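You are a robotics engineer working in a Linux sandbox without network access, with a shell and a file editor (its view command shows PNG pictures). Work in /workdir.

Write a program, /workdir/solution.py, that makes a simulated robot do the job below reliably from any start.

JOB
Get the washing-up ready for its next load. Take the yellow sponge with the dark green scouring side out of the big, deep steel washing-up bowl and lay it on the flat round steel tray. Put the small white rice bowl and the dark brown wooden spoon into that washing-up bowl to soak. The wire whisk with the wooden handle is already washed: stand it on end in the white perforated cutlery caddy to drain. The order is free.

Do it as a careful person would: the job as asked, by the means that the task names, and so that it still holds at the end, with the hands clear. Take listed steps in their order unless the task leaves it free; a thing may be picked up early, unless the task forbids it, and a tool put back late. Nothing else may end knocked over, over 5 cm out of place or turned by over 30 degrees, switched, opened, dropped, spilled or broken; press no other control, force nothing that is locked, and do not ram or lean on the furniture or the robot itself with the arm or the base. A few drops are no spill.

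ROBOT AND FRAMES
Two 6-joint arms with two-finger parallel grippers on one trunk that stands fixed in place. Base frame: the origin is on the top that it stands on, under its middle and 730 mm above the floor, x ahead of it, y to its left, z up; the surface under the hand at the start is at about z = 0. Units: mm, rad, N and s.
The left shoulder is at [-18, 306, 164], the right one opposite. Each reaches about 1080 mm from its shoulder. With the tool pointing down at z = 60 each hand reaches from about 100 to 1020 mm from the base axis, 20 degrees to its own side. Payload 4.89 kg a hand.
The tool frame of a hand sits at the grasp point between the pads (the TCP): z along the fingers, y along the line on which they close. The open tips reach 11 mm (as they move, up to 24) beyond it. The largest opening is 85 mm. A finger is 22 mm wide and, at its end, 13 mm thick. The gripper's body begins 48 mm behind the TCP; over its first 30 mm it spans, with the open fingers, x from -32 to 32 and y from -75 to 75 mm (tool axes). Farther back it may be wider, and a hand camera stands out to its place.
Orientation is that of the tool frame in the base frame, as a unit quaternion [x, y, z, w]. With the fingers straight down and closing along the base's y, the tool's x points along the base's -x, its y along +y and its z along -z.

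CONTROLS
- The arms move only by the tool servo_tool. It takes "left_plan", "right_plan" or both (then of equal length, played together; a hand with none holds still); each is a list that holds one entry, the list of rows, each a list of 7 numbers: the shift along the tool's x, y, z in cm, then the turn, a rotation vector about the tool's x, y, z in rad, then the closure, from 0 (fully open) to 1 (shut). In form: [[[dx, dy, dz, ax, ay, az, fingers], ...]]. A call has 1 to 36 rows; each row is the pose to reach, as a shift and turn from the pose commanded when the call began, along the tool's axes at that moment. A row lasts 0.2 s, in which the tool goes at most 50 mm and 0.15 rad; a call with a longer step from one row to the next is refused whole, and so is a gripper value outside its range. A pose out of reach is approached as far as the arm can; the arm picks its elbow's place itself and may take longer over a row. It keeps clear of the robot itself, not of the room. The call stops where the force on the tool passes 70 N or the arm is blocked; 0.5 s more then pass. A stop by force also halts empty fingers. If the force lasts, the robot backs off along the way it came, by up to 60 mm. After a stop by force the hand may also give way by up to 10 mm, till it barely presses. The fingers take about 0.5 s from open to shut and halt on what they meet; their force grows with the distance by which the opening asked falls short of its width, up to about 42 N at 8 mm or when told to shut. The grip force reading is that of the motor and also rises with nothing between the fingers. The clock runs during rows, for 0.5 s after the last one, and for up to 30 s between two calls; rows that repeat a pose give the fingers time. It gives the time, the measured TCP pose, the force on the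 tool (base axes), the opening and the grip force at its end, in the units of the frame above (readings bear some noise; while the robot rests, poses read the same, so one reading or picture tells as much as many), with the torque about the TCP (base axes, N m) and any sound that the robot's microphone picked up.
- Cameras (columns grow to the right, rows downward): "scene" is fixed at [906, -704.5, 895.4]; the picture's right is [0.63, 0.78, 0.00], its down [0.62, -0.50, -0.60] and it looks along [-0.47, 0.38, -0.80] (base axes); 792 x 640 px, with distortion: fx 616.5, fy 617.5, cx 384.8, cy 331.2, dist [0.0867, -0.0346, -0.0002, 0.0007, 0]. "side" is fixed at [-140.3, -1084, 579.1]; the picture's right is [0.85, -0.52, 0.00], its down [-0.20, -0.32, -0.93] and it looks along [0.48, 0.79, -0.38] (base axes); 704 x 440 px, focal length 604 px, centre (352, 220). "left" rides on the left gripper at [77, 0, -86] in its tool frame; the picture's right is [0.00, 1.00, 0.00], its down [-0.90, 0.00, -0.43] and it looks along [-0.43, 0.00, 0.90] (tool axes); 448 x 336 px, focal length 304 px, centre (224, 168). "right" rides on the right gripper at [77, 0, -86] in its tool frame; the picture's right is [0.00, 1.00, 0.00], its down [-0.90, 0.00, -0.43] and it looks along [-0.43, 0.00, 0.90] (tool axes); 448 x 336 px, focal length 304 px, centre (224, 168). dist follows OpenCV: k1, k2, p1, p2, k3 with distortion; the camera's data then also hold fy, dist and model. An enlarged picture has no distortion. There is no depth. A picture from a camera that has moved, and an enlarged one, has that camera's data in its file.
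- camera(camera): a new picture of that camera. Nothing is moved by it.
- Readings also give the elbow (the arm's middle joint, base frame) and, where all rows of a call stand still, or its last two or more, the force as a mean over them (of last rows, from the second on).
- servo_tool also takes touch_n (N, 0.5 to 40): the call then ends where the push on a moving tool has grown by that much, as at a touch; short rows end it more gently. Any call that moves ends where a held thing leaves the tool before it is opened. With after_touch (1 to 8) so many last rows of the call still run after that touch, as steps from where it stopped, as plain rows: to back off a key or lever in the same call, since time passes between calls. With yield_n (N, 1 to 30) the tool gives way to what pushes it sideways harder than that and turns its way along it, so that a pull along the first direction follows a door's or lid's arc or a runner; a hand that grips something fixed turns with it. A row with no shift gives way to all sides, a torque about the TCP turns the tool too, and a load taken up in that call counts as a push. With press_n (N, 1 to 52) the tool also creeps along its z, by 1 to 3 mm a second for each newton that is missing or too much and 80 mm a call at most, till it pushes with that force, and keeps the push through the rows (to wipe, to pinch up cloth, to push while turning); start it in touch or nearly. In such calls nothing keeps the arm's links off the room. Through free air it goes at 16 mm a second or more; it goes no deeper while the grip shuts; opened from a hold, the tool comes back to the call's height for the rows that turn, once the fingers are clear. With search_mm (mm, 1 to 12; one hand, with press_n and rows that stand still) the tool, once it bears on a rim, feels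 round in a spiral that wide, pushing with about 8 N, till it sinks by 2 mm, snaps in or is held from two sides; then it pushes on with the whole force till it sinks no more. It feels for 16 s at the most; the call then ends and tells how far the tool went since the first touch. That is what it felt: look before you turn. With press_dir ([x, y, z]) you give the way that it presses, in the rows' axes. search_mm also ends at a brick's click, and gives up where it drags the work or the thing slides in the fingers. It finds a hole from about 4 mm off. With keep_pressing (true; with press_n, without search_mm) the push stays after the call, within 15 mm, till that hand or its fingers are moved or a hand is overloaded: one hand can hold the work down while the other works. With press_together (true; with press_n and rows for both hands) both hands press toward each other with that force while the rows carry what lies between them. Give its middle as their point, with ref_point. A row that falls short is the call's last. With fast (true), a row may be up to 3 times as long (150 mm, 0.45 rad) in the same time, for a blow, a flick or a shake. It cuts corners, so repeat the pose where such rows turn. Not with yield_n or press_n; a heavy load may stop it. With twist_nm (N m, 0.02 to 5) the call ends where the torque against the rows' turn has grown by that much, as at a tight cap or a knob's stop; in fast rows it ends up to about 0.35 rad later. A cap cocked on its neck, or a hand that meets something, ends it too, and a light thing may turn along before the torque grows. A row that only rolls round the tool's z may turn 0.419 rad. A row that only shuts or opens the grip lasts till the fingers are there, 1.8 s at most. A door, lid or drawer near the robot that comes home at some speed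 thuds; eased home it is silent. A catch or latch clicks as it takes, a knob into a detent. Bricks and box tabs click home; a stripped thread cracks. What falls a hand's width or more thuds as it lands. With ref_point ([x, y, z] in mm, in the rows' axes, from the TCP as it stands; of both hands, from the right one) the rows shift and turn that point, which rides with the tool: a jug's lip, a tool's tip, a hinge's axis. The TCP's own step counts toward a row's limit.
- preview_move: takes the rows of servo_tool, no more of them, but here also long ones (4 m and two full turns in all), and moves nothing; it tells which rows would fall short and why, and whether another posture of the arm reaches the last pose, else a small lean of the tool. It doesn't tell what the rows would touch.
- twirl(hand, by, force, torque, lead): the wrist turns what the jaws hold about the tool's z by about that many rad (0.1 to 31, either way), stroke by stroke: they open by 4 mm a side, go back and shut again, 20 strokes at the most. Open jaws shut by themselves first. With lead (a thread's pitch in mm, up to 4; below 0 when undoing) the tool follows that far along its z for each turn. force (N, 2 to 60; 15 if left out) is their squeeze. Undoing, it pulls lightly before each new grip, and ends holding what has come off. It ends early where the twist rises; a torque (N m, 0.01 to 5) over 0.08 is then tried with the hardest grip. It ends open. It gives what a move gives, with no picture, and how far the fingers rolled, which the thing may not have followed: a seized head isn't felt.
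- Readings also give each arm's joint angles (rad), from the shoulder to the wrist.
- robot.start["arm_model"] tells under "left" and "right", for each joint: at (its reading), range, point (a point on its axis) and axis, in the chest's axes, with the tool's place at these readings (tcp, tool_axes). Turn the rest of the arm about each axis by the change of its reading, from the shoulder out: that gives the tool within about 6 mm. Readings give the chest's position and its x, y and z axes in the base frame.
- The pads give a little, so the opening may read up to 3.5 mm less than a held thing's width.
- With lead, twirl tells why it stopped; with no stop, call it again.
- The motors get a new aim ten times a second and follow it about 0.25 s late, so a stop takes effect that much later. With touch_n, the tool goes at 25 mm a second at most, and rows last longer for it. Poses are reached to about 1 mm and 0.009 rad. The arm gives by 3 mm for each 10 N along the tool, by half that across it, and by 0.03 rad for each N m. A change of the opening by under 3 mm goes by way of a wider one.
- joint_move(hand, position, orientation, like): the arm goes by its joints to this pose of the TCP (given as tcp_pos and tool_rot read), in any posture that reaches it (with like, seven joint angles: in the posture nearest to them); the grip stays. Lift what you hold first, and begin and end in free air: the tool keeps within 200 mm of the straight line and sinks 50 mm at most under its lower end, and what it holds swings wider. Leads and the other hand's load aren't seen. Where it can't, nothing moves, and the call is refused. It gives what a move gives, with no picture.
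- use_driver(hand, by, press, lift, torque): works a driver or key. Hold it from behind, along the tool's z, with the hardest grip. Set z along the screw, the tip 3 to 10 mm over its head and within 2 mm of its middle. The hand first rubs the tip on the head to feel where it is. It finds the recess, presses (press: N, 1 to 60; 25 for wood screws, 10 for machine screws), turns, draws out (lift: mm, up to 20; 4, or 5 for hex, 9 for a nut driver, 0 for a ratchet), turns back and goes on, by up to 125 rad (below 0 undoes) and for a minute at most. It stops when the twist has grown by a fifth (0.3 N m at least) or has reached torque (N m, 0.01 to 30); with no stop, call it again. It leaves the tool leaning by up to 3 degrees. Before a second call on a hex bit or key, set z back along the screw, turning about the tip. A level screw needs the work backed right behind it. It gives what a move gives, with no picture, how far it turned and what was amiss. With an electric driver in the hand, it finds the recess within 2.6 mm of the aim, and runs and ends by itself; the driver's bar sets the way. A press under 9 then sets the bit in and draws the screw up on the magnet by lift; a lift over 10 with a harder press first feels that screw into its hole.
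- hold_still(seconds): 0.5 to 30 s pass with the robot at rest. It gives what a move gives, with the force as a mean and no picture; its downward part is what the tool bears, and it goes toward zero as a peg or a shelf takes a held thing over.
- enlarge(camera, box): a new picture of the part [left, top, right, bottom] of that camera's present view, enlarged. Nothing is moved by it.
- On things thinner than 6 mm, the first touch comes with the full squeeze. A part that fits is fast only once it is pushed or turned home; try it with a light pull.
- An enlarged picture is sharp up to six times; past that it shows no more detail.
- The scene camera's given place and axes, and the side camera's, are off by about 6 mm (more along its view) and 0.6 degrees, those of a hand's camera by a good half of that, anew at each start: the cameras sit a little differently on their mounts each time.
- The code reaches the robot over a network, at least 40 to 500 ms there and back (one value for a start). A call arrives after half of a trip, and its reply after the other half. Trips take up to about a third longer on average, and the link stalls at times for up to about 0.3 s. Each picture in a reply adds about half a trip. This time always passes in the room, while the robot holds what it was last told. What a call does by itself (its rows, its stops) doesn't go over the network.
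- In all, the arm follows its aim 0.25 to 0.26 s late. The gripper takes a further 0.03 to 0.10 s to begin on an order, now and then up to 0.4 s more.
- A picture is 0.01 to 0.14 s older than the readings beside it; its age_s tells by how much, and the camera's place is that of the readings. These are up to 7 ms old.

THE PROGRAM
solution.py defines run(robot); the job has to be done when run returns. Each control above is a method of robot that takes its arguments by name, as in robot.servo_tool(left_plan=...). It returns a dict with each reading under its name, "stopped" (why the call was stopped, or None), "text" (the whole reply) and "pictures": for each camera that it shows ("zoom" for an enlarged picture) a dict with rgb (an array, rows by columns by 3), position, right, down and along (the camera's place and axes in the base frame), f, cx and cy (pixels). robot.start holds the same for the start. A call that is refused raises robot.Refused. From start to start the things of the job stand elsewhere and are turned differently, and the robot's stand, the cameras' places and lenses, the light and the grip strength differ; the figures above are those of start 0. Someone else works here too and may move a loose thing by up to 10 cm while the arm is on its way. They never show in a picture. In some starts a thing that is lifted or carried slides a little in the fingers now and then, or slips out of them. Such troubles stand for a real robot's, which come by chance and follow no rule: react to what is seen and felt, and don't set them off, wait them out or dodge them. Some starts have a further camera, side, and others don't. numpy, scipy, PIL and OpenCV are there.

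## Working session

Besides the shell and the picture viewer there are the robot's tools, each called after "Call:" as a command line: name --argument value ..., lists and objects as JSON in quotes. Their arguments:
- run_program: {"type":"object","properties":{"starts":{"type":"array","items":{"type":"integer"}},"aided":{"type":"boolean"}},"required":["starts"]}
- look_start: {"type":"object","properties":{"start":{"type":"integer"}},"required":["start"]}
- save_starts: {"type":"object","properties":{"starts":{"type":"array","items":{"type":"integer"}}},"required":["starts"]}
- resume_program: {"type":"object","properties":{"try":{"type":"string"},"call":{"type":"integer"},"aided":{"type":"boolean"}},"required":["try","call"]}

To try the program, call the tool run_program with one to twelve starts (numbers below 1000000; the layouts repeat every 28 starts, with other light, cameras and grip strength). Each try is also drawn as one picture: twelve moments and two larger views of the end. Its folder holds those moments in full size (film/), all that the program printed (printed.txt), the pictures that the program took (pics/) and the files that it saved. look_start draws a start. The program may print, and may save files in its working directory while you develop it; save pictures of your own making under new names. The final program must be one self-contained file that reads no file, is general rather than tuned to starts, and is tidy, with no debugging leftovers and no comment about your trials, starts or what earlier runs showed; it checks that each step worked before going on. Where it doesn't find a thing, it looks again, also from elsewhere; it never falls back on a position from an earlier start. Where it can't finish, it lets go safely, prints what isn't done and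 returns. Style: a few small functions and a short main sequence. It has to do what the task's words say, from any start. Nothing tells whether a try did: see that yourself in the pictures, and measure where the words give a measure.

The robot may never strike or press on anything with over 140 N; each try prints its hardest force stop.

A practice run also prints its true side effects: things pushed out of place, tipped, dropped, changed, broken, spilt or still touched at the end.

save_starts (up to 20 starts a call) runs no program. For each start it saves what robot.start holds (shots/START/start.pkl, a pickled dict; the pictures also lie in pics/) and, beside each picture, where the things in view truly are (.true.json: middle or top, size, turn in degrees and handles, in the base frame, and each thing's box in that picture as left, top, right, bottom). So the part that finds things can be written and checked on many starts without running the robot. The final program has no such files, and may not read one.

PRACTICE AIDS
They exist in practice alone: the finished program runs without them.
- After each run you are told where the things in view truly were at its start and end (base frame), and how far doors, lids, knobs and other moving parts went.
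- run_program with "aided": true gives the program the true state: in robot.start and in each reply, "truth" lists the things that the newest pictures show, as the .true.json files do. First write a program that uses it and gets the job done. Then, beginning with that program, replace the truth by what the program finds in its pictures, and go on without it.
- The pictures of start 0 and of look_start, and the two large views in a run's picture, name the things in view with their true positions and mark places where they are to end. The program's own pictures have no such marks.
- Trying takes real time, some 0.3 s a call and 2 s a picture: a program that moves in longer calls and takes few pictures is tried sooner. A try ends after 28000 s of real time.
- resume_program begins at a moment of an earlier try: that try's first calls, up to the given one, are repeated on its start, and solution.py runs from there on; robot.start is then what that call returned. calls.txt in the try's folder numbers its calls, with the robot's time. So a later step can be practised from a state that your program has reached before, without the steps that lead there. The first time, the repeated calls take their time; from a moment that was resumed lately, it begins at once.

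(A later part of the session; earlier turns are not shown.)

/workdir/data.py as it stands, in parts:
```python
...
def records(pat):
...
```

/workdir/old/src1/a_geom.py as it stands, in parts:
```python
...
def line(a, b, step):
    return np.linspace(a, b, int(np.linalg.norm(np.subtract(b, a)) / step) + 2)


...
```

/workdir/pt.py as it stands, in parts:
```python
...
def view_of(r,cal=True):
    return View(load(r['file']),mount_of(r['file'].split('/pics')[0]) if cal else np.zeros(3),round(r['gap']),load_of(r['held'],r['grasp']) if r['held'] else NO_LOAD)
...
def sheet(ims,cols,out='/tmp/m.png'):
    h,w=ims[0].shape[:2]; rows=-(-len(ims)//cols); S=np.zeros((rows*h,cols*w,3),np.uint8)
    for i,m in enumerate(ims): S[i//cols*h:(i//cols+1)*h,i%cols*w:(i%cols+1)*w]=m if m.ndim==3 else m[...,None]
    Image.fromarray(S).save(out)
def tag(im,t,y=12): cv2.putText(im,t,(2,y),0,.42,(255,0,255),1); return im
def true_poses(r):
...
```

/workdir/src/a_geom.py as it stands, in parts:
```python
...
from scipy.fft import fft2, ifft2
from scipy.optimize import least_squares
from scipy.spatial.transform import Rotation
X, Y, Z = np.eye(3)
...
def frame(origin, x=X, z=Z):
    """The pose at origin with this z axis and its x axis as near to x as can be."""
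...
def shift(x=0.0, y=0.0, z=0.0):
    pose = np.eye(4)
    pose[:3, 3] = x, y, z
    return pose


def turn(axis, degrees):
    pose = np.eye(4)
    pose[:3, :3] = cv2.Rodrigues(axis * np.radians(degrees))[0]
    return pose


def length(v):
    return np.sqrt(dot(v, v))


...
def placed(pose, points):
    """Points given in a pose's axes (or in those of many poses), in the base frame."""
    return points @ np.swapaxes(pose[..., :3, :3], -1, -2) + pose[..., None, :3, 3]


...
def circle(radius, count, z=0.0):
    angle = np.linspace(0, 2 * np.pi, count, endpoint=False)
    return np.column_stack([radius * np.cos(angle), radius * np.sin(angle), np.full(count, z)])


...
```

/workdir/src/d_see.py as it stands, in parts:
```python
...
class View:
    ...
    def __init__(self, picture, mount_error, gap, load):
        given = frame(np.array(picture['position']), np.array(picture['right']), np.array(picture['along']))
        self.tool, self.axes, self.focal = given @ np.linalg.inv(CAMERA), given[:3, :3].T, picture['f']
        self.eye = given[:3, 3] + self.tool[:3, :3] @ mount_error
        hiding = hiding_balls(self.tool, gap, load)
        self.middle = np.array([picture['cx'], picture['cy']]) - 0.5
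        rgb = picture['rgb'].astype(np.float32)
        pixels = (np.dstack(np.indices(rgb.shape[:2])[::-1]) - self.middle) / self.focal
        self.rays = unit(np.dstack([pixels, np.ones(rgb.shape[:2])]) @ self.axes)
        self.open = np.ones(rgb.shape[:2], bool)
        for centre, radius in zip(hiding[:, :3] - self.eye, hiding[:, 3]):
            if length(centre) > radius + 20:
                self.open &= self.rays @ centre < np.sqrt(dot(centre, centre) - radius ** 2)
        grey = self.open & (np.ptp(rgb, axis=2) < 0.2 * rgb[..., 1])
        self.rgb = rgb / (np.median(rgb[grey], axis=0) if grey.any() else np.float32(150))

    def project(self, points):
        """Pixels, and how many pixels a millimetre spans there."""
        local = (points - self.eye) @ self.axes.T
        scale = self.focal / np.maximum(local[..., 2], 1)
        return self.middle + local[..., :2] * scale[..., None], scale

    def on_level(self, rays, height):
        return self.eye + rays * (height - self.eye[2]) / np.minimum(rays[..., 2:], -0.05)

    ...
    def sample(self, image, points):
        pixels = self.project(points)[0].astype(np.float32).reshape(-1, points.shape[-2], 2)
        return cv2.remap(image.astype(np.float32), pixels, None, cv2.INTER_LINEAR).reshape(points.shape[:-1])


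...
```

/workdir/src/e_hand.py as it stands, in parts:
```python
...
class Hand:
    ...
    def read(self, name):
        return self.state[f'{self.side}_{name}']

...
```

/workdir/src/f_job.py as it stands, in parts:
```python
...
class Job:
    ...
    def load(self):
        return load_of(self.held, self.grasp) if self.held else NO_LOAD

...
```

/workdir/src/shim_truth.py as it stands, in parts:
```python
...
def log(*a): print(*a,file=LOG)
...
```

```bash
cd /workdir; cat src/e_hand.py src/f_job.py src/shim_truth.py; cat pt.py data.py dev.py
```

```text
# ---------------------------------------------------------------- moving the hand

class Hand:
    """One arm, with its latest readings."""

    def __init__(self, robot, side):
        self.robot, self.side, self.state, self.opening = robot, side, robot.start, 85.0

    def read(self, name):
        return self.state[f'{self.side}_{name}']

    @property
    def pose(self):
        pose = shift(*self.read('tcp_pos'))
        pose[:3, :3] = Rotation.from_quat(self.read('tool_rot')).as_matrix()
        return pose

    def play(self, steps, **stops):
        """One call: poses in the tool's own axes. Returns why it stopped early, or None."""
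        steps = np.asarray(steps)
        rows = np.column_stack([steps[:, :3, 3] / 10, Rotation.from_matrix(steps[:, :3, :3]).as_rotvec(),
                                np.full(len(steps), 1 - self.opening / 85)])
        self.state = self.robot.servo_tool(**{f'{self.side}_plan': [rows.tolist()]}, **stops)
        return self.state['stopped']

    def follow(self, poses):
        """Go through the poses in free air."""
        for part in np.array_split(poses, len(poses) // 24 + 1):
            stopped = self.play(np.linalg.inv(self.pose) @ np.concatenate([part, part[-1:]]))
            if stopped or np.linalg.norm(self.pose[:3, 3] - part[-1, :3, 3]) > 12:
                raise Retry(f'the arm did not arrive ({stopped})')

    def go(self, goal, step=30.0):
        self.follow(straight(self.pose, goal, step))

    def feel(self, goal, force, step=5.0):
        """Go gently toward the goal. Returns whether something was touched on the way."""
        poses = straight(self.pose, goal, step)
        for part in np.array_split(poses, len(poses) // 36 + 1):
            if self.play(np.linalg.inv(self.pose) @ part, touch_n=force):
                return True
        return False

    def nudge(self, move):
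        """A small shift (base axes) from the pose last commanded."""
        self.play([shift(*self.pose[:3, :3].T @ move)] * 2)

    def set_opening(self, opening):
        self.opening = opening
        self.play([np.eye(4)] * 3)


# ---------------------------------------------------------------- the steps of the job

CAMERA = frame((77, 0, -86), Y, np.array([-0.43, 0, 0.9]))
LOOKOUTS = [(600, -300, 600), (300, -330, 540), (130, -130, 500)]
VIEW_DISTANCE = {'basin': 440, 'tray': 400}
SQUEEZE = {'sponge': 12, 'whisk': 0, 'spoon': 0, 'bowl': 0}
NEAR = 55.0


def centre_of(name, pose):
    return placed(pose, np.mean([z for _, z in PROFILES[name]][::len(PROFILES[name]) - 1]) * Z[None])[0]


def viewpoint(room, start, target, distance, load):
    """A tool pose from which the hand's camera looks down at the target, past the arm."""
    options = list(product(range(0, 360, 20), (0, -12, 12, -25, 25)))
    tools = np.array([shift(*target) @ turn(Z, yaw) @ turn(X, 180 + tilt) @ shift(z=-distance) @ np.linalg.inv(CAMERA)
                      for yaw, tilt in options])
    depths = np.linspace(60, distance + target[2] - 215, 5)
    sight = np.column_stack([placed(CAMERA, np.outer(depths, Z)), depths / depths[-1] * 55])
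    costs = room.cost([tools], 85, load) + np.minimum(room.cost([tools], 85, sight), 80)
    costs += np.abs(options)[:, 1] + 3 * np.nan_to_num(np.abs(joints_of(tools) - joints_of(start)).sum(axis=1))
    if costs.min() == np.inf:
        raise Retry('no place to look from')
    tool = tools[np.argmin(costs)]
    return shift(z=max(CARRY_HEIGHT - lowest(tool, load), 0)) @ tool


class Job:
    """The right hand, what it holds and where it has seen the things."""

    def __init__(self, robot):
        self.robot, self.hand = robot, Hand(robot, 'right')
        self.things, self.held, self.grasp = {}, None, None

    @property
    def load(self):
        return load_of(self.held, self.grasp) if self.held else NO_LOAD

    def travel(self, goal):
        self.hand.follow(Room(self.things, self.held).route(self.hand.pose, goal, self.hand.opening, self.load))

    def look(self):
        seen = see(self)
        self.things.update(seen)
        return seen

    def look_at(self, target, distance):
        self.travel(viewpoint(Room(self.things, self.held), self.hand.pose, target, distance, self.load))
        return self.look()

    def inspect(self, name):
        if name not in self.look_at(centre_of(name, self.things[name]), VIEW_DISTANCE.get(name, 320)):
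            raise Retry(f'the {name} is not where it was')

    def survey(self):
        self.hand.opening = 85
        for x, y, height in LOOKOUTS:
            self.look_at((x, y, 0), height)

    def take(self, name):
        self.hand.opening = 85
        self.inspect(name)
        _, grasp, gap = choose_grasp(name, self.things)
        if grasp is None:
            raise Retry(f'no room to grasp the {name}')
        planned, self.hand.opening = self.things[name] @ grasp, gap
        self.travel(raised(planned))
        self.look()
        if self.hand.feel(shift(z=NEAR) @ planned, 4):
            raise Retry(f'touched something above the {name}')
        self.look()
        tool = self.things[name] @ grasp
        if length(tool[:3, 3] - planned[:3, 3]) > 15:
            raise Retry(f'the {name} has moved')
        if name in HALF_THICKNESS:
            self.hand.feel(shift(z=6) @ tool, 4) or self.hand.feel(shift(z=-6) @ tool, 3, 1.2)
        else:
            self.hand.feel(tool, 4)
        self.hand.set_opening(SQUEEZE[name])
        if self.hand.read('finger_gap') < 2:
            raise Retry(f'missed the {name}')
        self.held, self.grasp, self.gap = name, grasp, gap
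        self.look()
        self.hand.go(raised(self.hand.pose, self.load), 20)
        self.look()

    def put(self):
        name = self.held
        if name == 'whisk':
            self.look_at(self.things['caddy'][:3, 3] + 100 * Z, 200)
        cost, place = best_place(name, self.things, self.grasp, self.gap, self.hand.pose)
        if cost == np.inf:
            raise Retry(f'no room for the {name}')
        planned = self.things[DESTINATION[name]]
        self.travel(raised(place, self.load))
        for height in (70, 12):
            self.look()
            if length((self.things[DESTINATION[name]] - planned)[:3, 3]) > 12:
                raise Retry(f'the {DESTINATION[name]} has moved')
            if self.hand.feel(shift(z=height) @ place, 4):
                raise Retry(f'the {name} touched something on its way down')
        place = seated(name, place, self.grasp)
        self.hand.feel(shift(z=12) @ place, 4, 2.5)
        self.hand.feel(shift(z=-8) @ place, 2, 1.5)
        self.look()
        self.hand.set_opening(75 if name == 'sponge' else self.gap)
        self.things[name], self.held = self.hand.pose @ np.linalg.inv(self.grasp), None
        self.hand.go(withdrawn(name, self.hand.pose), 10)
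        self.hand.go(raised(self.hand.pose), 20)
        self.hand.opening = 85
        self.inspect(DESTINATION[name])

    def recover(self):
        if self.hand.read('finger_gap') < 2 or not self.held:
            self.held = None
            self.hand.set_opening(max(self.hand.opening, 36))
        self.hand.go(raised(self.hand.pose, self.load), 20)
        if not self.held:
            self.survey()

    def done(self, name):
        return length((centre_of(name, self.things[name]) - self.things[DESTINATION[name]][:3, 3])[:2]) < 70 and (
            name != 'whisk' or abs(self.things[name][2, 2]) > 0.7) and (name != 'sponge' or lies_flat(self.things[name]))


def run(robot):
    Hand(robot, 'left').go(frame((420, 330, 450), -X, -Z), 40)
    job = Job(robot)
    job.survey()
    for name in ['whisk']:
        for attempt in range(3):
            if not job.held and job.done(name):
                break
            try:
                log('=====', name)
                job.held or job.take(name)
                job.put()
            except Retry as trouble:
                log('RETRY', trouble); print(name, str(trouble)[:90])
                job.look()
                job.recover()
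    job.hand.set_opening(85); job.robot.hold_still(seconds=5); job.look()


import os,sys,re,json
LOG=open('log.txt','w',buffering=1)
def log(*a): print(*a,file=LOG)
_play=Hand.play
def _logged(self,steps,**k):
    r=_play(self,steps,**k); log('  ',self.state['time'],len(steps),k or '',self.read('tcp_pos'),'F',self.read('contact_force'),'gap',self.read('finger_gap'),self.read('gripper_force'),(r or '')[:70],[l for l in self.state['text'].split('\n') if 'sound' in l or 'heard' in l] or ''); return r
Hand.play=_logged
NAMES={'sponge':'scouring sponge','spoon':'wooden eating spoon','bowl':'rice bowl','whisk':'wire egg whisk','basin':'steel washing bowl','tray':'round steel tray','caddy':'cutlery caddy'}
def truth_things(tr):
    d={t['name']+('_top' if 'top' in t else ''):t for t in tr}; t={}
    def c(n): return np.array(d[n].get('centre',d[n].get('top')),float)
    if 'steel washing bowl' in d: t['basin']=shift(*c('steel washing bowl')[:2])
    elif 'steel washing bowl_top' in d: t['basin']=shift(*(c('steel washing bowl_top')[:2]+[0,20]))
    if 'round steel tray_top' in d: t['tray']=shift(*c('round steel tray_top')[:2])
    elif 'round steel tray' in d: t['tray']=shift(*c('round steel tray')[:2])
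    if 'cutlery caddy_top' in d: t['caddy']=shift(*c('cutlery caddy_top')[:2])@turn(Z,d['cutlery caddy_top']['yaw'])
    elif 'cutlery caddy' in d: t['caddy']=shift(*c('cutlery caddy')[:2])@turn(Z,d['cutlery caddy']['yaw'])@shift(-5)
    if 'rice bowl' in d: t['bowl']=shift(*c('rice bowl')[:2],c('rice bowl')[2]-31)
    for k,n,L,z in (('spoon','wooden eating spoon',200,3),('whisk','wire egg whisk',178,8.5)):
        if n in d:
            a=np.radians(d[n]['yaw']);e=np.radians(d[n]['tilt']) if d[n]['tilt']>20 else 0;u=np.array([np.cos(a)*np.cos(e),np.sin(a)*np.cos(e),-np.sin(e)])
            t[k]=frame(np.r_[c(n)[:2],z+max(0,c(n)[2]-z-1)]-u*L/2,Z+1e-3*X,u)
    if 'scouring sponge' in d:
        s=d['scouring sponge']; C=np.array(s['corners']); u=np.linalg.svd(C-C.mean(0))[2][0]*(1,1,0); u*=np.sign(u[0] or 1)
        t['sponge']=frame(c('scouring sponge')-Z,u,Z)
        if s['top_z']-s['centre'][2]<27: t['sponge']=t['sponge']@turn(X,90)
    return t,d
LAST={}; COUNT=[0]; RECORD=open('truth.jsonl','w',buffering=1)
def note_truth(job,r,cam):
    t,d=truth_things(r['truth'])
    print(json.dumps(dict(cam=cam,position=list(map(float,r['pictures'][cam]['position'])),time=job.hand.state['time'],tool=job.hand.pose.round(4).tolist(),gap=job.hand.read('finger_gap'),held=job.held,grasp=None if not job.held else job.grasp.round(4).tolist(),truth=r['truth'])),file=RECORD)
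    for k,n in NAMES.items():
        e=d.get(n,d.get(n+'_top'))
        if not e: continue
        if k==job.held:
            if cam=='right':
                T=job.hand.pose; s=f"  HELD {k} centre in tool {((np.array(e['centre'])-T[:3,3])@T[:3,:3]).round()}"
                if 'yaw' in e and k!='bowl':
                    G=T@np.linalg.inv(job.grasp); u=G[:3,2]
                    s+=f" yaw {e['yaw']} tilt {e['tilt']} expected yaw {np.degrees(np.arctan2(u[1],u[0])):.0f} tilt {np.degrees(np.arcsin(abs(u[2]))):.0f} centre {((centre_of(k,G)-T[:3,3])@T[:3,:3]).round()}"
                log(s)
            continue
        key=(k,'top' in e); now=np.array(e.get('centre',e.get('top')))
        if key not in LAST or length(now-LAST[key])>2.5:
            if key in LAST: log('  MOVED',k,LAST[key],'->',{a:b for a,b in e.items() if a not in('box','name','size')})
            LAST[key]=now
    return t
def see(job):
    t=note_truth(job,job.robot.camera(camera='right'),'right'); t.pop(job.held,None); log('  look',list(t))
    if 'sponge' in t and 'sponge' in job.things and t['sponge'][:3,0]@job.things['sponge'][:3,0]<0: t['sponge']=t['sponge']@turn(Z,180)
    return t
import sys,time,numpy as np,cv2
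from PIL import Image
from dev import load
from data import records
exec(''.join(open(f'/workdir/src/{f}.py').read() for f in ('a_geom','b_arm','c_plan','d_see')))
def view_of(r,cal=True):
    return View(load(r['file']),mount_of(r['file'].split('/pics')[0]) if cal else np.zeros(3),round(r['gap']),load_of(r['held'],r['grasp']) if r['held'] else NO_LOAD)
import os
@cache
def mount_of(d):
    f=d+'/mount.npy'
    if not os.path.exists(f):
        rs=[r for r in records(os.path.basename(d)) if r['gap']>84.4][:5]
        np.save(f,MOUNT_ERRORS[sum(mount_scores(view_of(r,False)) for r in rs).argmax()])
    return np.load(f)
def sheet(ims,cols,out='/tmp/m.png'):
    h,w=ims[0].shape[:2]; rows=-(-len(ims)//cols); S=np.zeros((rows*h,cols*w,3),np.uint8)
    for i,m in enumerate(ims): S[i//cols*h:(i//cols+1)*h,i%cols*w:(i%cols+1)*w]=m if m.ndim==3 else m[...,None]
    Image.fromarray(S).save(out)
def tag(im,t,y=12): cv2.putText(im,t,(2,y),0,.42,(255,0,255),1); return im
def true_poses(r):
    d=r['known']; t={}
    c=lambda n: np.array(d[n].get('centre',d[n].get('top')),float)
    if 'steel washing bowl_top' in d: t['basin']=shift(*(c('steel washing bowl_top')[:2]+[0,20]))
    elif 'steel washing bowl' in d: t['basin']=shift(*c('steel washing bowl')[:2])
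    last=lambda n:[k for k in (n+'_top',n) if k in d and d[k] in r['truth']] or [k for k in (n+'_top',n) if k in d]
    for k in last('round steel tray')[:1]: t['tray']=shift(*c(k)[:2])
    for k in last('cutlery caddy')[:1]: t['caddy']=shift(*c(k)[:2])@turn(Z,d[k]['yaw'])@shift(0 if 'top' in k else -5)
    if 'rice bowl' in d: t['bowl']=shift(*c('rice bowl')[:2],c('rice bowl')[2]-31)
    if 'basin' in t:
        b=t['basin'][:3,3]; t['jug']=shift(*(b+(-95,627,0))); t['cup']=shift(*(b+(-195,-243,0)))
    for k,n,L,z in (('spoon','wooden eating spoon',200,3),('whisk','wire egg whisk',178,8.5)):
        if n in d:
            a=np.radians(d[n]['yaw']);u=np.array([np.cos(a),np.sin(a),0])
            t[k]=frame(c(n)-u*L/2,Z,u)
    if 'scouring sponge' in d:
        s=d['scouring sponge']; C=np.array(s['corners']); u=np.linalg.svd(C-C.mean(0))[2][0]*(1,1,0)
        t['sponge']=frame(c('scouring sponge')-Z,u,Z)
        if s['top_z']-s['centre'][2]<27: t['sponge']=t['sponge']@turn(X,90)
    return t
"""records(run_glob) -> list of dicts: picture + tool/gap/held/grasp + truth things (merged over time)"""
import glob,json,os,pickle,numpy as np
from dev import load
def records(pat):
    out=[]
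    for d in sorted(glob.glob('/workdir/runs/'+pat)):
        if not os.path.exists(d+'/truth.jsonl'): continue
        recs=[json.loads(l) for l in open(d+'/truth.jsonl')]
        pics=[f for f in sorted(glob.glob(d+'/pics/*_right.png')) if not f.endswith('000_right.png')]
        s=int(d.split('start')[-1]); known={}
        for r,f in zip([r for r in recs if r['cam']=='right'],pics):
            r['file']=f; r['start']=s; r['tool']=np.array(r['tool']); r['grasp']=None if r['grasp'] is None else np.array(r['grasp'])
            for t in r['truth'] or []:
                if 'centre' in t or t['name'] in('cutlery caddy','round steel tray','steel washing bowl'): known[t['name']+('_top' if 'top' in t else '')]=t
            r['known']=dict(known); out.append(r)
    return out
import json,pickle,glob,numpy as np,cv2
from PIL import Image
def load(png):
    c=json.load(open(png.replace('.png','.json')))
    c={k:(np.array(v) if isinstance(v,list) else v) for k,v in c.items()}
    c['rgb']=np.array(Image.open(png).convert('RGB')); return c
def start(s): return pickle.load(open(f'/workdir/shots/{s}/start.pkl','rb'))
def proj(c,P):
    d=np.asarray(P,float)-c['position']; z=d@c['along']; x=d@c['right']/z; y=d@c['down']/z
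    if 'dist' in c:
        k1,k2,p1,p2,k3=c['dist'][:5]; r=x*x+y*y; g=1+k1*r+k2*r*r+k3*r**3
        x,y=x*g+2*p1*x*y+p2*(r+2*x*x),y*g+p1*(r+2*y*y)+2*p2*x*y
    return np.stack([c['cx']+c['f']*x,c['cy']+c.get('fy',c['f'])*y],-1)
def ray(c,u,v):
    x=(u-c['cx'])/c['f']; y=(v-c['cy'])/c.get('fy',c['f'])
    if 'dist' in c: x,y=cv2.undistortPoints(np.array([[[x,y]]],float),np.eye(3),np.array(c['dist'],float))[0,0]
    return c['along']+x*c['right']+y*c['down']
def onz(c,u,v,z):
    d=ray(c,u,v); return c['position']+d*(z-c['position'][2])/d[2]
def rect(c,o,ex,ey,w,h,res=1.0):
    a,b=np.meshgrid(np.arange(0,w,res),np.arange(0,h,res))
    P=np.array(o)+a[...,None]*np.array(ex)+b[...,None]*np.array(ey)
    uv=(proj(c,P)-0.5).astype(np.float32)
    return cv2.remap(c['rgb'],uv[...,0],uv[...,1],cv2.INTER_CUBIC)
def grid(im,res,step=50,o=(0,0),s=(1,1)):
    im=im.copy(); n=int(step/res)
    for i in range(0,im.shape[1],n):
        im[::3,i]=(255,0,0); cv2.putText(im,str(int(o[0]+s[0]*i*res)),(i+2,10),0,.35,(255,255,0),1)
    for i in range(0,im.shape[0],n):
        im[i,::3]=(255,0,0); cv2.putText(im,str(int(o[1]+s[1]*i*res)),(2,i+10),0,.35,(255,255,0),1)
    return im
def truth(s):
    d={}
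    for f in sorted(glob.glob(f'/workdir/shots/{s}/pics/*.true.json')):
        for t in json.load(open(f))['things']:
            d[t['name']+('_top' if 'top' in t else '')]=t
    return d
```

```bash
cd /workdir; ls runs | tr '\n' ' '; cat rimtest.py; cat mont.py; ls runs/017_start0/pics 2>/dev/null | head -30; d=$(ls -d runs/017_* | head -1); python3 mont.py /tmp/m.png 4 448 $(ls $d/pics/*_right.png | head -8)
```

```text
003_start0 004_start22 005_start0 006_start0 007_start0 007_start1 007_start2 007_start3 008_start0 009_start1 009_start2 010_start10 010_start11 010_start19 010_start22 011_start10 011_start11 011_start19 011_start22 012_start1 013_start1 014_start12 014_start13 014_start14 014_start15 014_start16 014_start18 014_start20 014_start5 014_start6 014_start7 014_start8 014_start9 015_start1 015_start12 015_start2 015_start5 015_start6 015_start9 016_start2 016_start6 017_start0 017_start10 017_start11 017_start17 017_start19 017_start21 017_start22 017_start23 017_start3 017_start4 from pt import *
import pickle
from multiprocessing import Pool
cv2.setNumThreads(1)
def one(r):
    t=true_poses(r); v=view_of(r); out=[]
    if v.axes[2,2]>-0.6: return out
    for name in RIMS:
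        if name not in t or r['held']==name: continue
        T=t[name]@(shift(-7,-12) if name=='jug' else np.eye(4))
        h=list(RIMS[name])[0]; vis=v.sample(v.open,placed(T,circle(max(np.abs(RIMS[name][h]))+(32 if name=='caddy' else 0),48,h+0))).mean()
        S,yaws=rim_scores(v,name); M=S.max(0); d=length(AREA-T[:2,3]); near=d<16
        i=np.unravel_index(np.argmax(np.where(near,M,-9)),M.shape); j=np.unravel_index(np.argmax(np.where(d>=16,M,-9)),M.shape)
        dy=(yaws[S[:,i[0],i[1]].argmax()]-np.degrees(np.arctan2(T[1,0],T[0,0]))+45)%90-45
        out.append((name,r['file'],v.eye[2],vis,M[i],AREA[i]-T[:2,3],dy,M[j],AREA[j],d[j]))
    return out
if __name__=='__main__':
    R=records('017_*')+records('014_*')[::3]
    t=time.time()
    with Pool(2) as p: O=sum(p.map(one,R),[])
    print(len(R),time.time()-t); pickle.dump(O,open('/tmp/rim.pkl','wb'))
    for name in RIMS:
        o=[x for x in O if x[0]==name]; print(name)
        for lo,hi in((.9,2),(.7,.9),(.5,.7)):
            q=[x for x in o if lo<=x[3]<hi]
            if q: print('  vis',lo,len(q),'score',np.percentile([x[4] for x in q],[0,5,25,50,100]).round(2),'err',np.percentile([length(x[5]) for x in q],[50,90,100]).round(1),'yaw',np.abs([x[6] for x in q]).max().round() if name=='caddy' else '')
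        f=sorted(o,key=lambda x:-x[7])[:6]; print('  false',[(round(float(x[7]),2),x[1][14:-10].replace('/pics',''),x[8].astype(int).tolist(),int(x[9])) for x in f])
import sys
from PIL import Image, ImageDraw
def mont(files,out,cols=3,w=600,labels=None):
    ims=[Image.open(f).convert('RGB') if isinstance(f,str) else Image.fromarray(f) for f in files]
    ims=[im.resize((w,int(im.height*w/im.width)),Image.LANCZOS) for im in ims]
    h=max(im.height for im in ims); rows=(len(ims)+cols-1)//cols
    W=Image.new('RGB',(w*cols,h*rows))
    for i,im in enumerate(ims):
        lab=labels[i] if labels else (files[i][-28:] if isinstance(files[i],str) else str(i))
        ImageDraw.Draw(im).text((3,3),lab,fill=(255,0,255))
        W.paste(im,(w*(i%cols),h*(i//cols)))
    W.save(out,quality=88)
if __name__=='__main__':
    mont(sys.argv[4:],sys.argv[1],int(sys.argv[2]),int(sys.argv[3]))
000_left.json
000_left.png
000_right.json
000_right.png
000_scene.json
000_scene.png
000_side.json
000_side.png
004_right.json
004_right.png
006_right.json
006_right.png
009_right.json
009_right.png
011_right.json
011_right.png
014_right.json
014_right.png
016_right.json
016_right.png
019_right.json
019_right.png
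```

View /tmp/m.png

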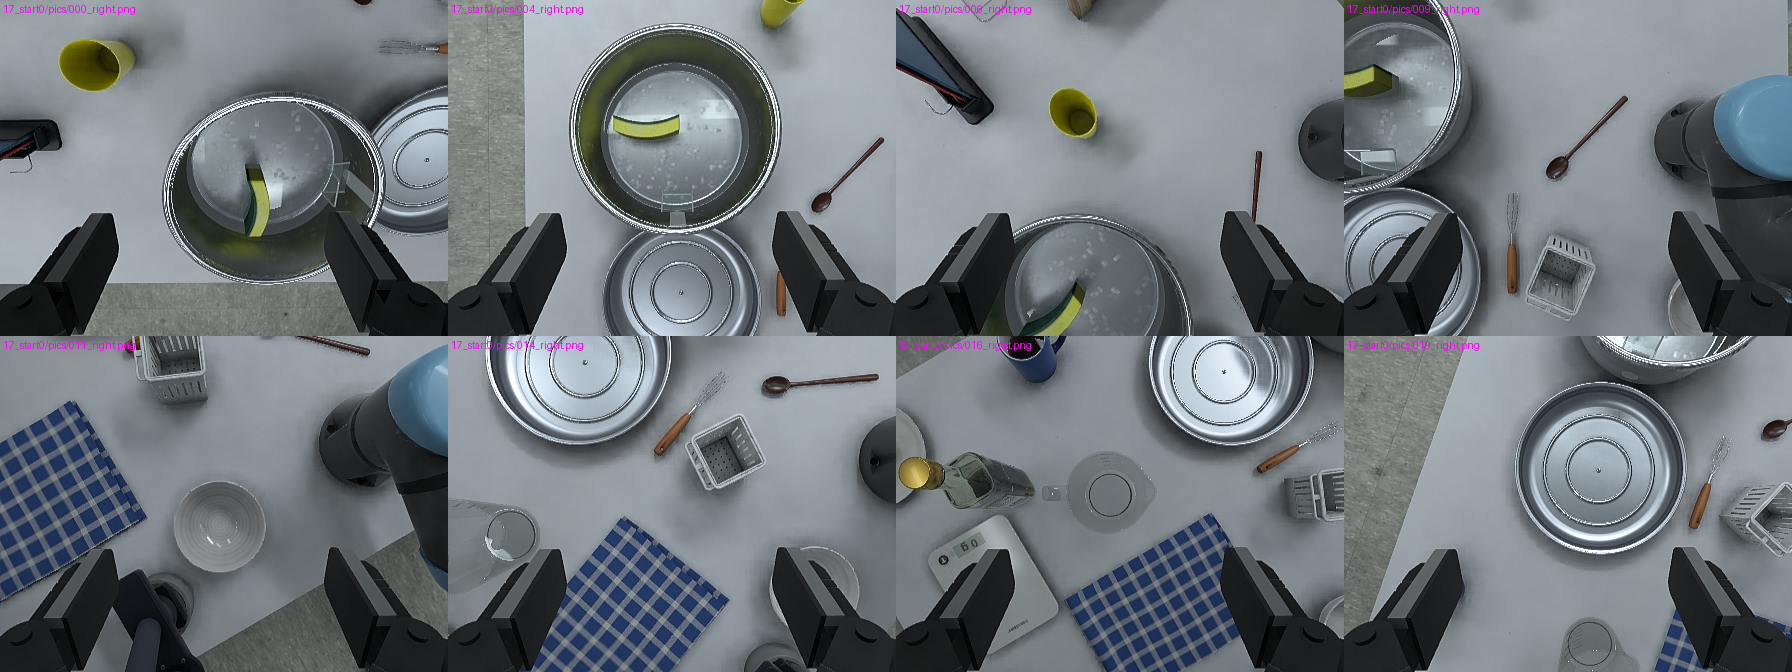

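View /workdir/start0/pics/000_scene.png

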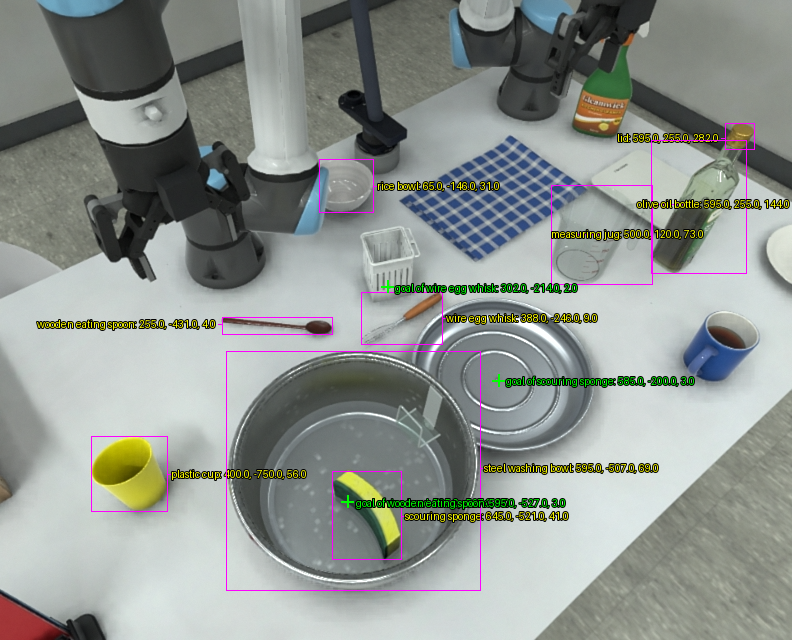

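```bash
cd /workdir; export OMP_NUM_THREADS=1 OPENBLAS_NUM_THREADS=1; cat > /tmp/t1.py <<'E'
import sys; sys.path.insert(0,'/workdir')
from pt import *
R=records('014_start5')+records('014_start13')+records('014_start7')
ims=[]
for r in R:
    if r['held']: continue
    t=true_poses(r); v=view_of(r)
    if v.axes[2,2]>-0.85: continue
    for name in ('spoon','whisk'):
        if name not in t: continue
        c=placed(t[name],100*Z[None])[0]
        px,s=v.project(c)
        if abs(px[0]-224)<40 and abs(px[1]-168)<40 and v.eye[2]<340 and length(c[:2]-t['basin'][:2,3])>170 and length(c[:2]-t['caddy'][:2,3])>50:
            g=np.dstack(np.meshgrid(np.arange(-20,220,.4),np.arange(-24,24,.4)))
            P=placed(t[name],np.dstack([0*g[...,0],g[...,1],g[...,0]]).reshape(-1,3)).reshape(*g.shape[:2],3)
            im=np.dstack([v.sample(v.rgb[...,k],P) for k in range(3)])
            im=np.clip(im*170,0,255).astype(np.uint8); im[::4,50::25]=(0,0,255); im[10::25,::4]=(0,0,255)
            ims.append(tag(im,r['file'][14:]+' %d'%v.eye[2]))
sheet(ims[:12],2)
E
python3 /tmp/t1.py; d=runs/014_start5; ls $d/pics/*_right.png | wc -l;  python3 mont.py /tmp/m2.png 5 360 $(ls $d/pics/*_right.png | sed -n '5,14p')
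```

```text
56
```

View /tmp/m.png

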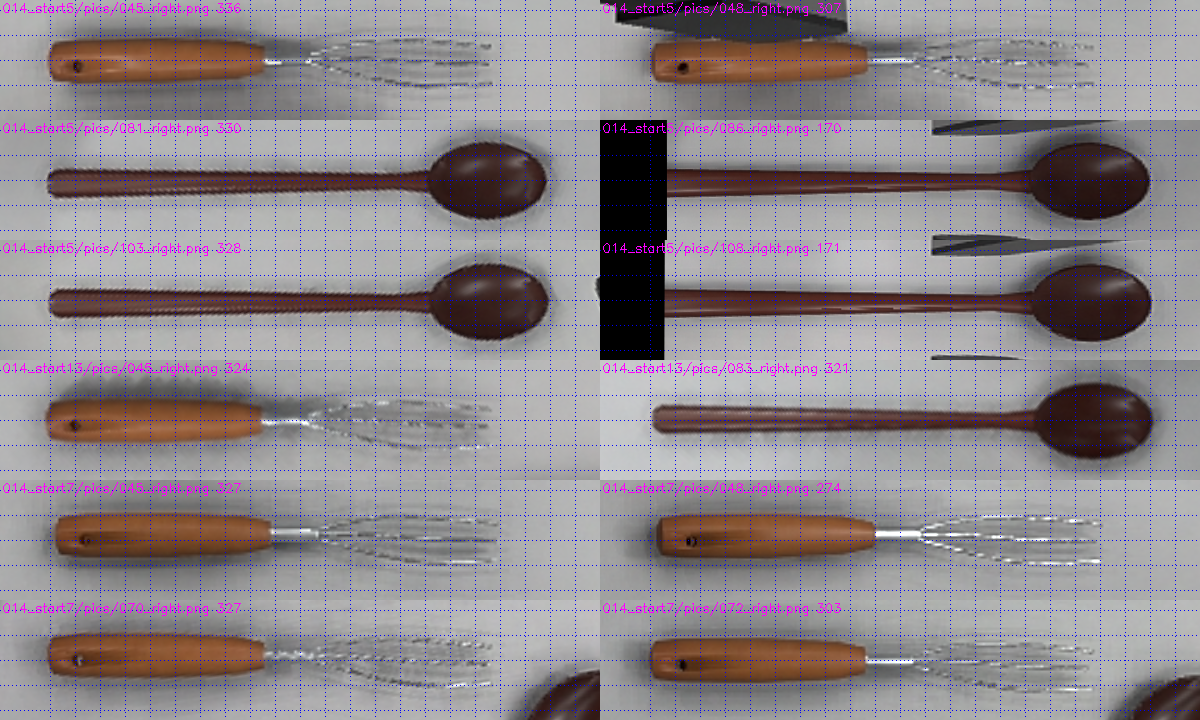

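View /tmp/m2.png

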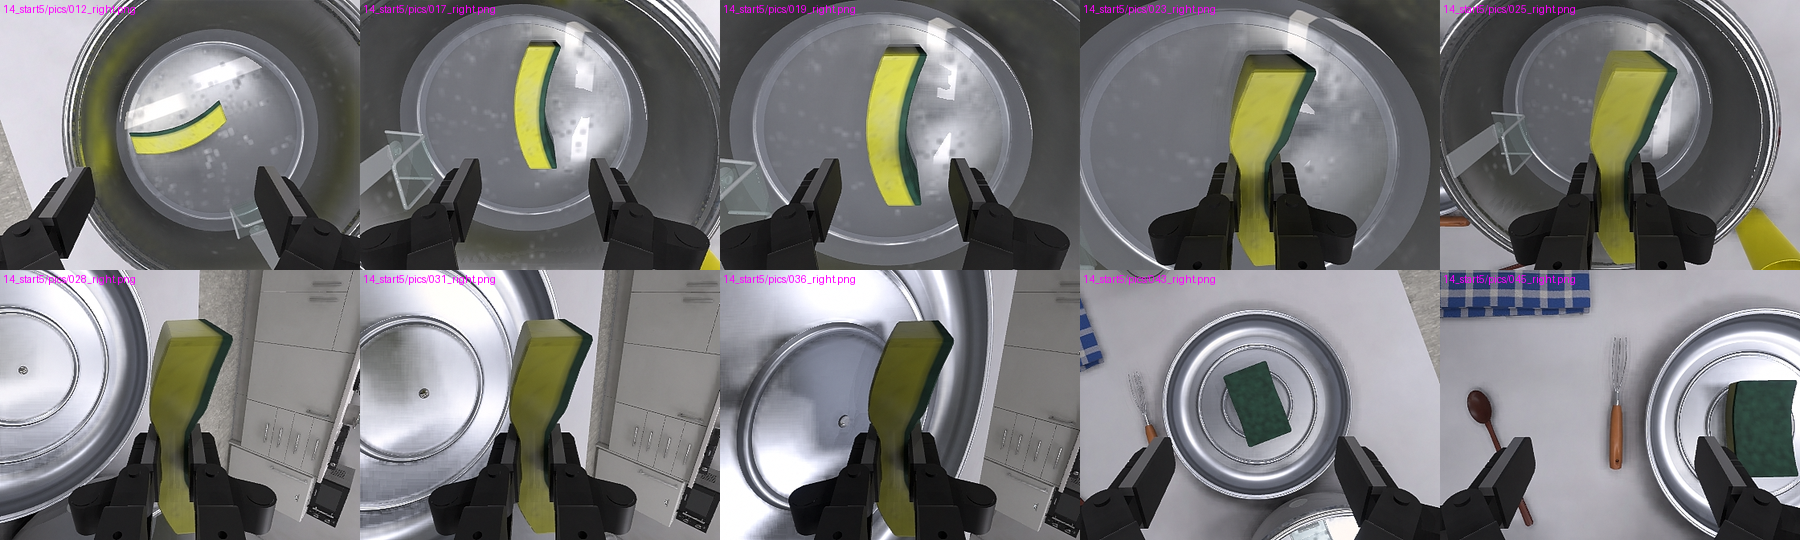

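```bash
cd /workdir; export OMP_NUM_THREADS=1 OPENBLAS_NUM_THREADS=1; cat > src/d2_col.py <<'E'


@cache
def coloured_part(name):
    """Balls (x, y, z, radius) that make up the part of a thing that is told by its colour."""
    if name == 'sponge':
        return np.array([(x, y + 4 - x * x / 280, z, 6)
                         for x, y, z in product(np.linspace(-50, 50, 14), (-5, 5), np.linspace(-30, 30, 9))])
    z, radius = {'spoon': ((5, 130, 154, 165, 176, 190), (5.7, 3.5, 4, 12, 15.5, 11)),
                 'whisk': ((6, 20, 60, 81), (7.5, 8.5, 8.5, 6))}[name]
    return np.array([(0, 0, h, np.interp(h, z, radius)) for h in np.arange(z[0], z[-1] + 1, 3)])


def colour_masks(view, name):
    """Where the picture has the colour of a thing, from faintly to clearly."""
    light = np.log(cv2.GaussianBlur(view.rgb, (0, 0), 0.6) + 0.1)
    red, yellow = light[..., 0] - light[..., 1], light[..., 1] - light[..., 2]
    if name == 'sponge':
        tint, levels = np.maximum(-red, yellow / 2) * (red < 0.1) * (yellow > 0.03) * (yellow < 1.2), (0.1, 0.15, 0.22)
    else:
        tint, levels = red * ((yellow > 0.65 * red) == (name == 'whisk')), (0.02, 0.045, 0.09, 0.16)
    return [((tint > level) & view.open).astype(np.uint8) for level in levels]


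class Patch:
    """A patch of a thing's colour in a view."""

    def __init__(self, view, mask, contour):
        self.view, self.rays = view, view.rays[contour[:, 1], contour[:, 0]]
        outline = contour[view.inner[contour[:, 1], contour[:, 0]]]
        self.outline = outline[::len(outline) // 90 + 1]
        self.away = cv2.distanceTransform(view.open & (1 - mask), cv2.DIST_L2, 3)

    def misfits(self, balls):
        """How far the patch's outline is from that of the balls, and how far each ball lies outside the colour."""
        pixels, scale = self.view.project(balls[:, :3])
        outline = ((length(self.outline[:, None] - pixels) + 0.5) / scale - balls[:, 3]).min(axis=1)
        return np.r_[outline, self.view.sample(self.away, balls[:, :3]) / scale] / (1 + 1 / scale.mean())


def patches_of(view, name):
    for mask in colour_masks(view, name):
        for contour in cv2.findContours(mask, cv2.RETR_EXTERNAL, cv2.CHAIN_APPROX_NONE)[0]:
            if cv2.contourArea(contour) > 120:
                yield Patch(view, mask, contour[:, 0])


def fitted(name, pose, patches, pivot, leeway):
    """The pose that fits the patches best, and its misfit. The leeway is for shifts and turns in the pivot's axes."""
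    balls = coloured_part(name)

    def moved(change):
        step = change * leeway
        return pivot @ shift(*step[:3]) @ turn(step[3:], 1) @ np.linalg.inv(pivot) @ pose

    def misfits(change):
        there = np.column_stack([placed(moved(change), balls[:, :3]), balls[:, 3]])
        return np.concatenate([patch.misfits(there) for patch in patches] + [change])

    best = least_squares(misfits, np.zeros(6), lambda at: approx_fprime(at, misfits, 0.3 / np.array(leeway)),
                         loss='soft_l1', max_nfev=15, ftol=0.01)
    return moved(best.x), 2 * best.cost / sum(len(patch.outline) + 1 for patch in patches)


def lying_poses(name, patch):
    """Ways in which the thing could lie on a level surface to give the patch."""
    ways = {'sponge': [(39, 75, 0, (100, 150, 22, 90)), (19, 28, 90, (95, 150, 55, 100)), (19, 28, -90, (95, 150, 55, 100))],
            'spoon': [(4, 4, 0, (160, 260, 18, 50))], 'whisk': [(9, 9, 0, (68, 120, 11, 32))]}
    for height, top, roll, (shortest, longest, narrowest, widest) in ways[name]:
        middle, sizes, degrees = cv2.minAreaRect(patch.view.on_level(patch.rays, top)[:, :2].astype(np.float32))
        if shortest < max(sizes) < longest and narrowest < min(sizes) < widest:
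            for flip in (0, 180):
                level = shift(*middle, height) @ turn(Z, degrees + flip + 90 * np.argmax(sizes))
                ends = coloured_part(name)[[0, -1], 2]
                yield level, level @ (turn(X, roll) if name == 'sponge' else frame(-ends.mean() * X, Z, X))
E
sed -i 's/from scipy.optimize import least_squares/from scipy.optimize import approx_fprime, least_squares/' src/a_geom.py
python3 - <<'E'
import re
s=open('/workdir/src/d_see.py').read()
s=s.replace("        grey = self.open &","        self.inner = cv2.erode(self.open.astype(np.uint8), np.ones((5, 5)), borderValue=0) > 0\n        grey = self.open &")
open('/workdir/src/d_see.py','w').write(s)
s=open('/workdir/pt.py').read()
s=s.replace("'d_see')","'d_see','d2_col')")
open('/workdir/pt.py','w').write(s)
E
cat > coltest.py <<'E'
from pt import *
import pickle
from multiprocessing import Pool
cv2.setNumThreads(1)
def one(r):
    t=true_poses(r); v=view_of(r); out=[]
    if v.axes[2,2]>-0.6: return out
    for name in ('sponge','spoon','whisk'):
        if name not in t or r['held']==name: continue
        B=coloured_part(name); PT=placed(t[name],B[:,:3]); vis=v.sample(v.inner,PT).mean(); t0=time.time()
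        c=[]
        for p in patches_of(v,name):
            for level,pose in lying_poses(name,p):
                T,m=fitted(name,pose,[p],level,(30,30,1,1,1,20))
                Q=placed(T,B[:,:3]); c.append((m,T,v.sample(v.inner,Q).mean(),length((Q.mean(0)-PT.mean(0))[:2])))
        out.append(dict(name=name,file=r['file'],h=v.eye[2],vis=vis,c=c,true=t[name],time=time.time()-t0,basin=length(PT.mean(0)[:2]-t['basin'][:2,3])<140 if 'basin' in t else False,caddy='caddy' in t and length(PT.mean(0)[:2]-t['caddy'][:2,3])<70))
    return out
if __name__=='__main__':
    R=records('017_*')+records('014_*')[::2]
    t=time.time()
    with Pool(2) as p: O=sum(p.map(one,R),[])
    print(len(R),time.time()-t); pickle.dump(O,open('/tmp/col.pkl','wb'))
E
cat > colsum.py <<'E'
from pt import *
import pickle
O=pickle.load(open('/tmp/col.pkl','rb'))
for name in ('sponge','spoon','whisk'):
  for wet in (False,True):
    o=[x for x in O if x['name']==name and x['basin']==wet and not(name=='whisk' and x['caddy'])]
    if not o: continue
    print(name,'in basin' if wet else '', 'time',np.percentile([x['time'] for x in o],[50,100]).round(2))
    q=[x for x in o if x['vis']>.97]
    best=[min([c for c in x['c'] if c[3]<25],key=lambda c:c[0],default=None) for x in q]
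    ok=[(x,b) for x,b in zip(q,best) if b]
    print('  visible',len(q),'found',len(ok),'misfit',np.percentile([b[0] for x,b in ok],[50,75,90,100]).round(2),'err',np.percentile([b[3] for x,b in ok],[50,90,100]).round(1))
    k=0 if name=='sponge' else 2
    a=np.array([np.degrees(np.arccos(np.clip(b[1][:3,k]@x['true'][:3,k],-1,1))) for x,b in ok]); print('  flipped',(a>90).sum(),'angle',np.percentile(np.minimum(a,180-a),[50,90,100]).round(1))
    print('  missed',[(x['file'][14:-10].replace('/pics',''),int(x['h'])) for x,b in zip(q,best) if not b][:14])
    print('  worst',[(x['file'][14:-10].replace('/pics',''),int(x['h']),round(b[0],2)) for x,b in sorted(ok,key=lambda e:-e[1][0])[:8]])
    f=sorted([(c[0],x['file'][14:-10].replace('/pics',''),c[1][:2,3].astype(int).tolist(),round(float(c[2]),2),int(c[3])) for x in o for c in x['c'] if c[3]>=25 and c[2]>.85])
    print('  false',[(round(float(e[0]),2),*e[1:]) for e in f[:6]])
E
python3 coltest.py; python3 colsum.py
```

```text
388 71.35421133041382
sponge  time [0.   1.08]
  visible 23 found 23 misfit [0.53 0.58 0.64 0.91] err [ 2.9  5.1 12.4]
  flipped 10 angle [1.1 4.8 8.6]
  missed []
  worst [('014_start16/044', 328, np.float64(0.91)), ('014_start20/042', 408, np.float64(0.67)), ('014_start18/042', 410, np.float64(0.65)), ('014_start8/139', 600, np.float64(0.63)), ('014_start14/043', 408, np.float64(0.62)), ('014_start5/043', 416, np.float64(0.59)), ('014_start13/043', 411, np.float64(0.57)), ('014_start9/107', 452, np.float64(0.56))]
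  false [(0.71, '014_start6/059', [562, -209], 0.93, 25), (1.16, '014_start6/059', [560, -209], 0.97, 27), (1.82, '014_start6/059', [557, -202], 0.97, 27), (2.87, '014_start20/174', [409, -656], 0.97, 583), (3.17, '014_start20/174', [396, -659], 1.0, 591), (3.18, '014_start20/174', [396, -660], 1.0, 591)]
sponge in basin time [0.01 1.19]
  visible 39 found 36 misfit [0.89 1.41 1.46 1.59] err [ 4.4  9.1 10.6]
  flipped 36 angle [0.7 1.4 5.5]
  missed [('017_start3/009', 538), ('014_start13/006', 537), ('014_start18/006', 536)]
  worst [('014_start7/017', 274, np.float64(1.59)), ('014_start5/019', 225, np.float64(1.5)), ('014_start18/019', 218, np.float64(1.47)), ('014_start20/019', 216, np.float64(1.47)), ('014_start13/019', 217, np.float64(1.45)), ('014_start14/020', 216, np.float64(1.44)), ('014_start12/016', 273, np.float64(1.44)), ('014_start16/016', 270, np.float64(1.43))]
  false [(0.64, '014_start6/004', [746, -486], 1.0, 107), (1.03, '014_start7/004', [748, -399], 1.0, 106), (1.21, '014_start6/004', [487, -634], 0.88, 194), (1.23, '014_start5/006', [621, -562], 0.93, 143), (1.5, '014_start12/004', [662, -560], 1.0, 140), (1.6, '014_start6/004', [747, -492], 1.0, 106)]
spoon  time [0.01 0.34]
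  visible 70 found 68 misfit [0.06 0.07 0.09 0.28] err [2.9 5.6 7.7]
  flipped 0 angle [0.4 0.8 1.5]
  missed [('014_start8/139', 600), ('014_start8/165', 603)]
  worst [('014_start8/047', 232, np.float64(0.28)), ('017_start17/014', 520, np.float64(0.17)), ('017_start10/014', 516, np.float64(0.16)), ('017_start22/011', 506, np.float64(0.12)), ('014_start9/009', 501, np.float64(0.12)), ('017_start10/011', 498, np.float64(0.1)), ('014_start6/090', 168, np.float64(0.09)), ('014_start6/083', 322, np.float64(0.09))]
  false [(0.5, '017_start4/006', [535, -865], 0.85, 738), (0.61, '017_start4/006', [535, -864], 0.86, 737), (0.69, '017_start21/006', [536, -809], 1.0, 715), (0.72, '017_start21/006', [537, -810], 1.0, 716), (0.73, '017_start10/006', [647, -975], 1.0, 823), (0.74, '017_start21/006', [649, -966], 1.0, 715)]
spoon in basin time [0.01 0.19]
  visible 12 found 9 misfit [0.25 0.31 0.39 0.46] err [2.2 2.7 3.3]
  flipped 0 angle [0.4 0.6 0.8]
  missed [('014_start15/101', 598), ('014_start6/155', 545), ('014_start9/124', 600)]
  worst [('014_start5/130', 456, np.float64(0.46)), ('014_start9/144', 305, np.float64(0.37)), ('014_start16/150', 303, np.float64(0.31)), ('014_start9/154', 217, np.float64(0.27)), ('014_start5/146', 312, np.float64(0.25)), ('014_start5/162', 312, np.float64(0.17)), ('014_start9/107', 452, np.float64(0.17)), ('014_start20/158', 301, np.float64(0.16))]
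  false [(4.94, '014_start6/112', [504, -299], 1.0, 192), (5.13, '014_start6/112', [695, -296], 1.0, 190)]
whisk  time [0.01 0.27]
  visible 79 found 72 misfit [0.11 0.15 0.23 0.41] err [ 3.9  8.5 11.4]
  flipped 14 angle [0.3 0.8 1.8]
  missed [('014_start20/080', 311), ('014_start20/178', 496), ('014_start5/079', 320), ('014_start5/099', 532), ('014_start7/103', 315), ('014_start7/171', 599), ('014_start9/124', 600)]
  worst [('014_start8/159', 322, np.float64(0.41)), ('014_start8/148', 326, np.float64(0.37)), ('017_start22/011', 506, np.float64(0.31)), ('017_start4/011', 498, np.float64(0.27)), ('017_start17/014', 520, np.float64(0.25)), ('017_start23/004', 600, np.float64(0.25)), ('017_start17/016', 578, np.float64(0.23)), ('017_start23/016', 579, np.float64(0.23))]
  false [(0.45, '014_start5/099', [322, -498], 1.0, 43), (0.47, '014_start5/099', [322, -411], 1.0, 43), (0.48, '014_start5/099', [322, -498], 1.0, 43), (0.51, '014_start5/099', [322, -411], 1.0, 44), (0.57, '014_start5/099', [321, -498], 1.0, 43), (0.59, '014_start5/099', [323, -413], 1.0, 44)]
```

```bash
cd /workdir; export OMP_NUM_THREADS=1 OPENBLAS_NUM_THREADS=1; cat > colshow.py <<'E'
from pt import *
def rec(key):
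    run,n=key.split('/'); return [r for r in records(run) if r['file'].endswith(n+'_right.png')][0]
def draw(im,v,name,T,col=(255,0,0)):
    B=coloured_part(name); px,s=v.project(placed(T,B[:,:3])); m=np.zeros(im.shape[:2],np.uint8)
    for p,r in zip(px,s*B[:,3]): cv2.circle(m,tuple((p*16).round().astype(int).tolist()),int(r*16),1,-1,shift=4)
    cv2.drawContours(im,cv2.findContours(m,cv2.RETR_EXTERNAL,cv2.CHAIN_APPROX_NONE)[0],-1,col,1)
    e=v.project(placed(T,np.array([[0,0,0],[0,-25,0] if name=='sponge' else [0,0,178]])))[0].astype(int); cv2.line(im,tuple(e[0].tolist()),tuple(e[1].tolist()),col,1)
if __name__=='__main__':
    ims=[]
    for a in sys.argv[1:]:
        name,key=a.split(':'); r=rec(key); v=view_of(r); im=load(r['file'])['rgb'].copy()
        M=sum(colour_masks(v,name)); mm=np.dstack([M*60]*3).astype(np.uint8); mm[~v.open]=(0,0,80)
        c=[fitted(name,pose,[p],level,(30,30,1,1,1,20)) for p in patches_of(v,name) for level,pose in lying_poses(name,p)]
        if c:
            T,m=min(c,key=lambda e:e[1]); draw(im,v,name,T); tag(im,'%.2f'%m,26)
        ims+=[tag(im,a),mm]
    sheet(ims,4)
E
python3 colshow.py sponge:014_start7/017 sponge:014_start6/004 sponge:017_start3/009 sponge:014_start6/059 spoon:014_start8/139 spoon:014_start6/155 whisk:014_start5/099 whisk:014_start20/080
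```

```text
(no output)
```

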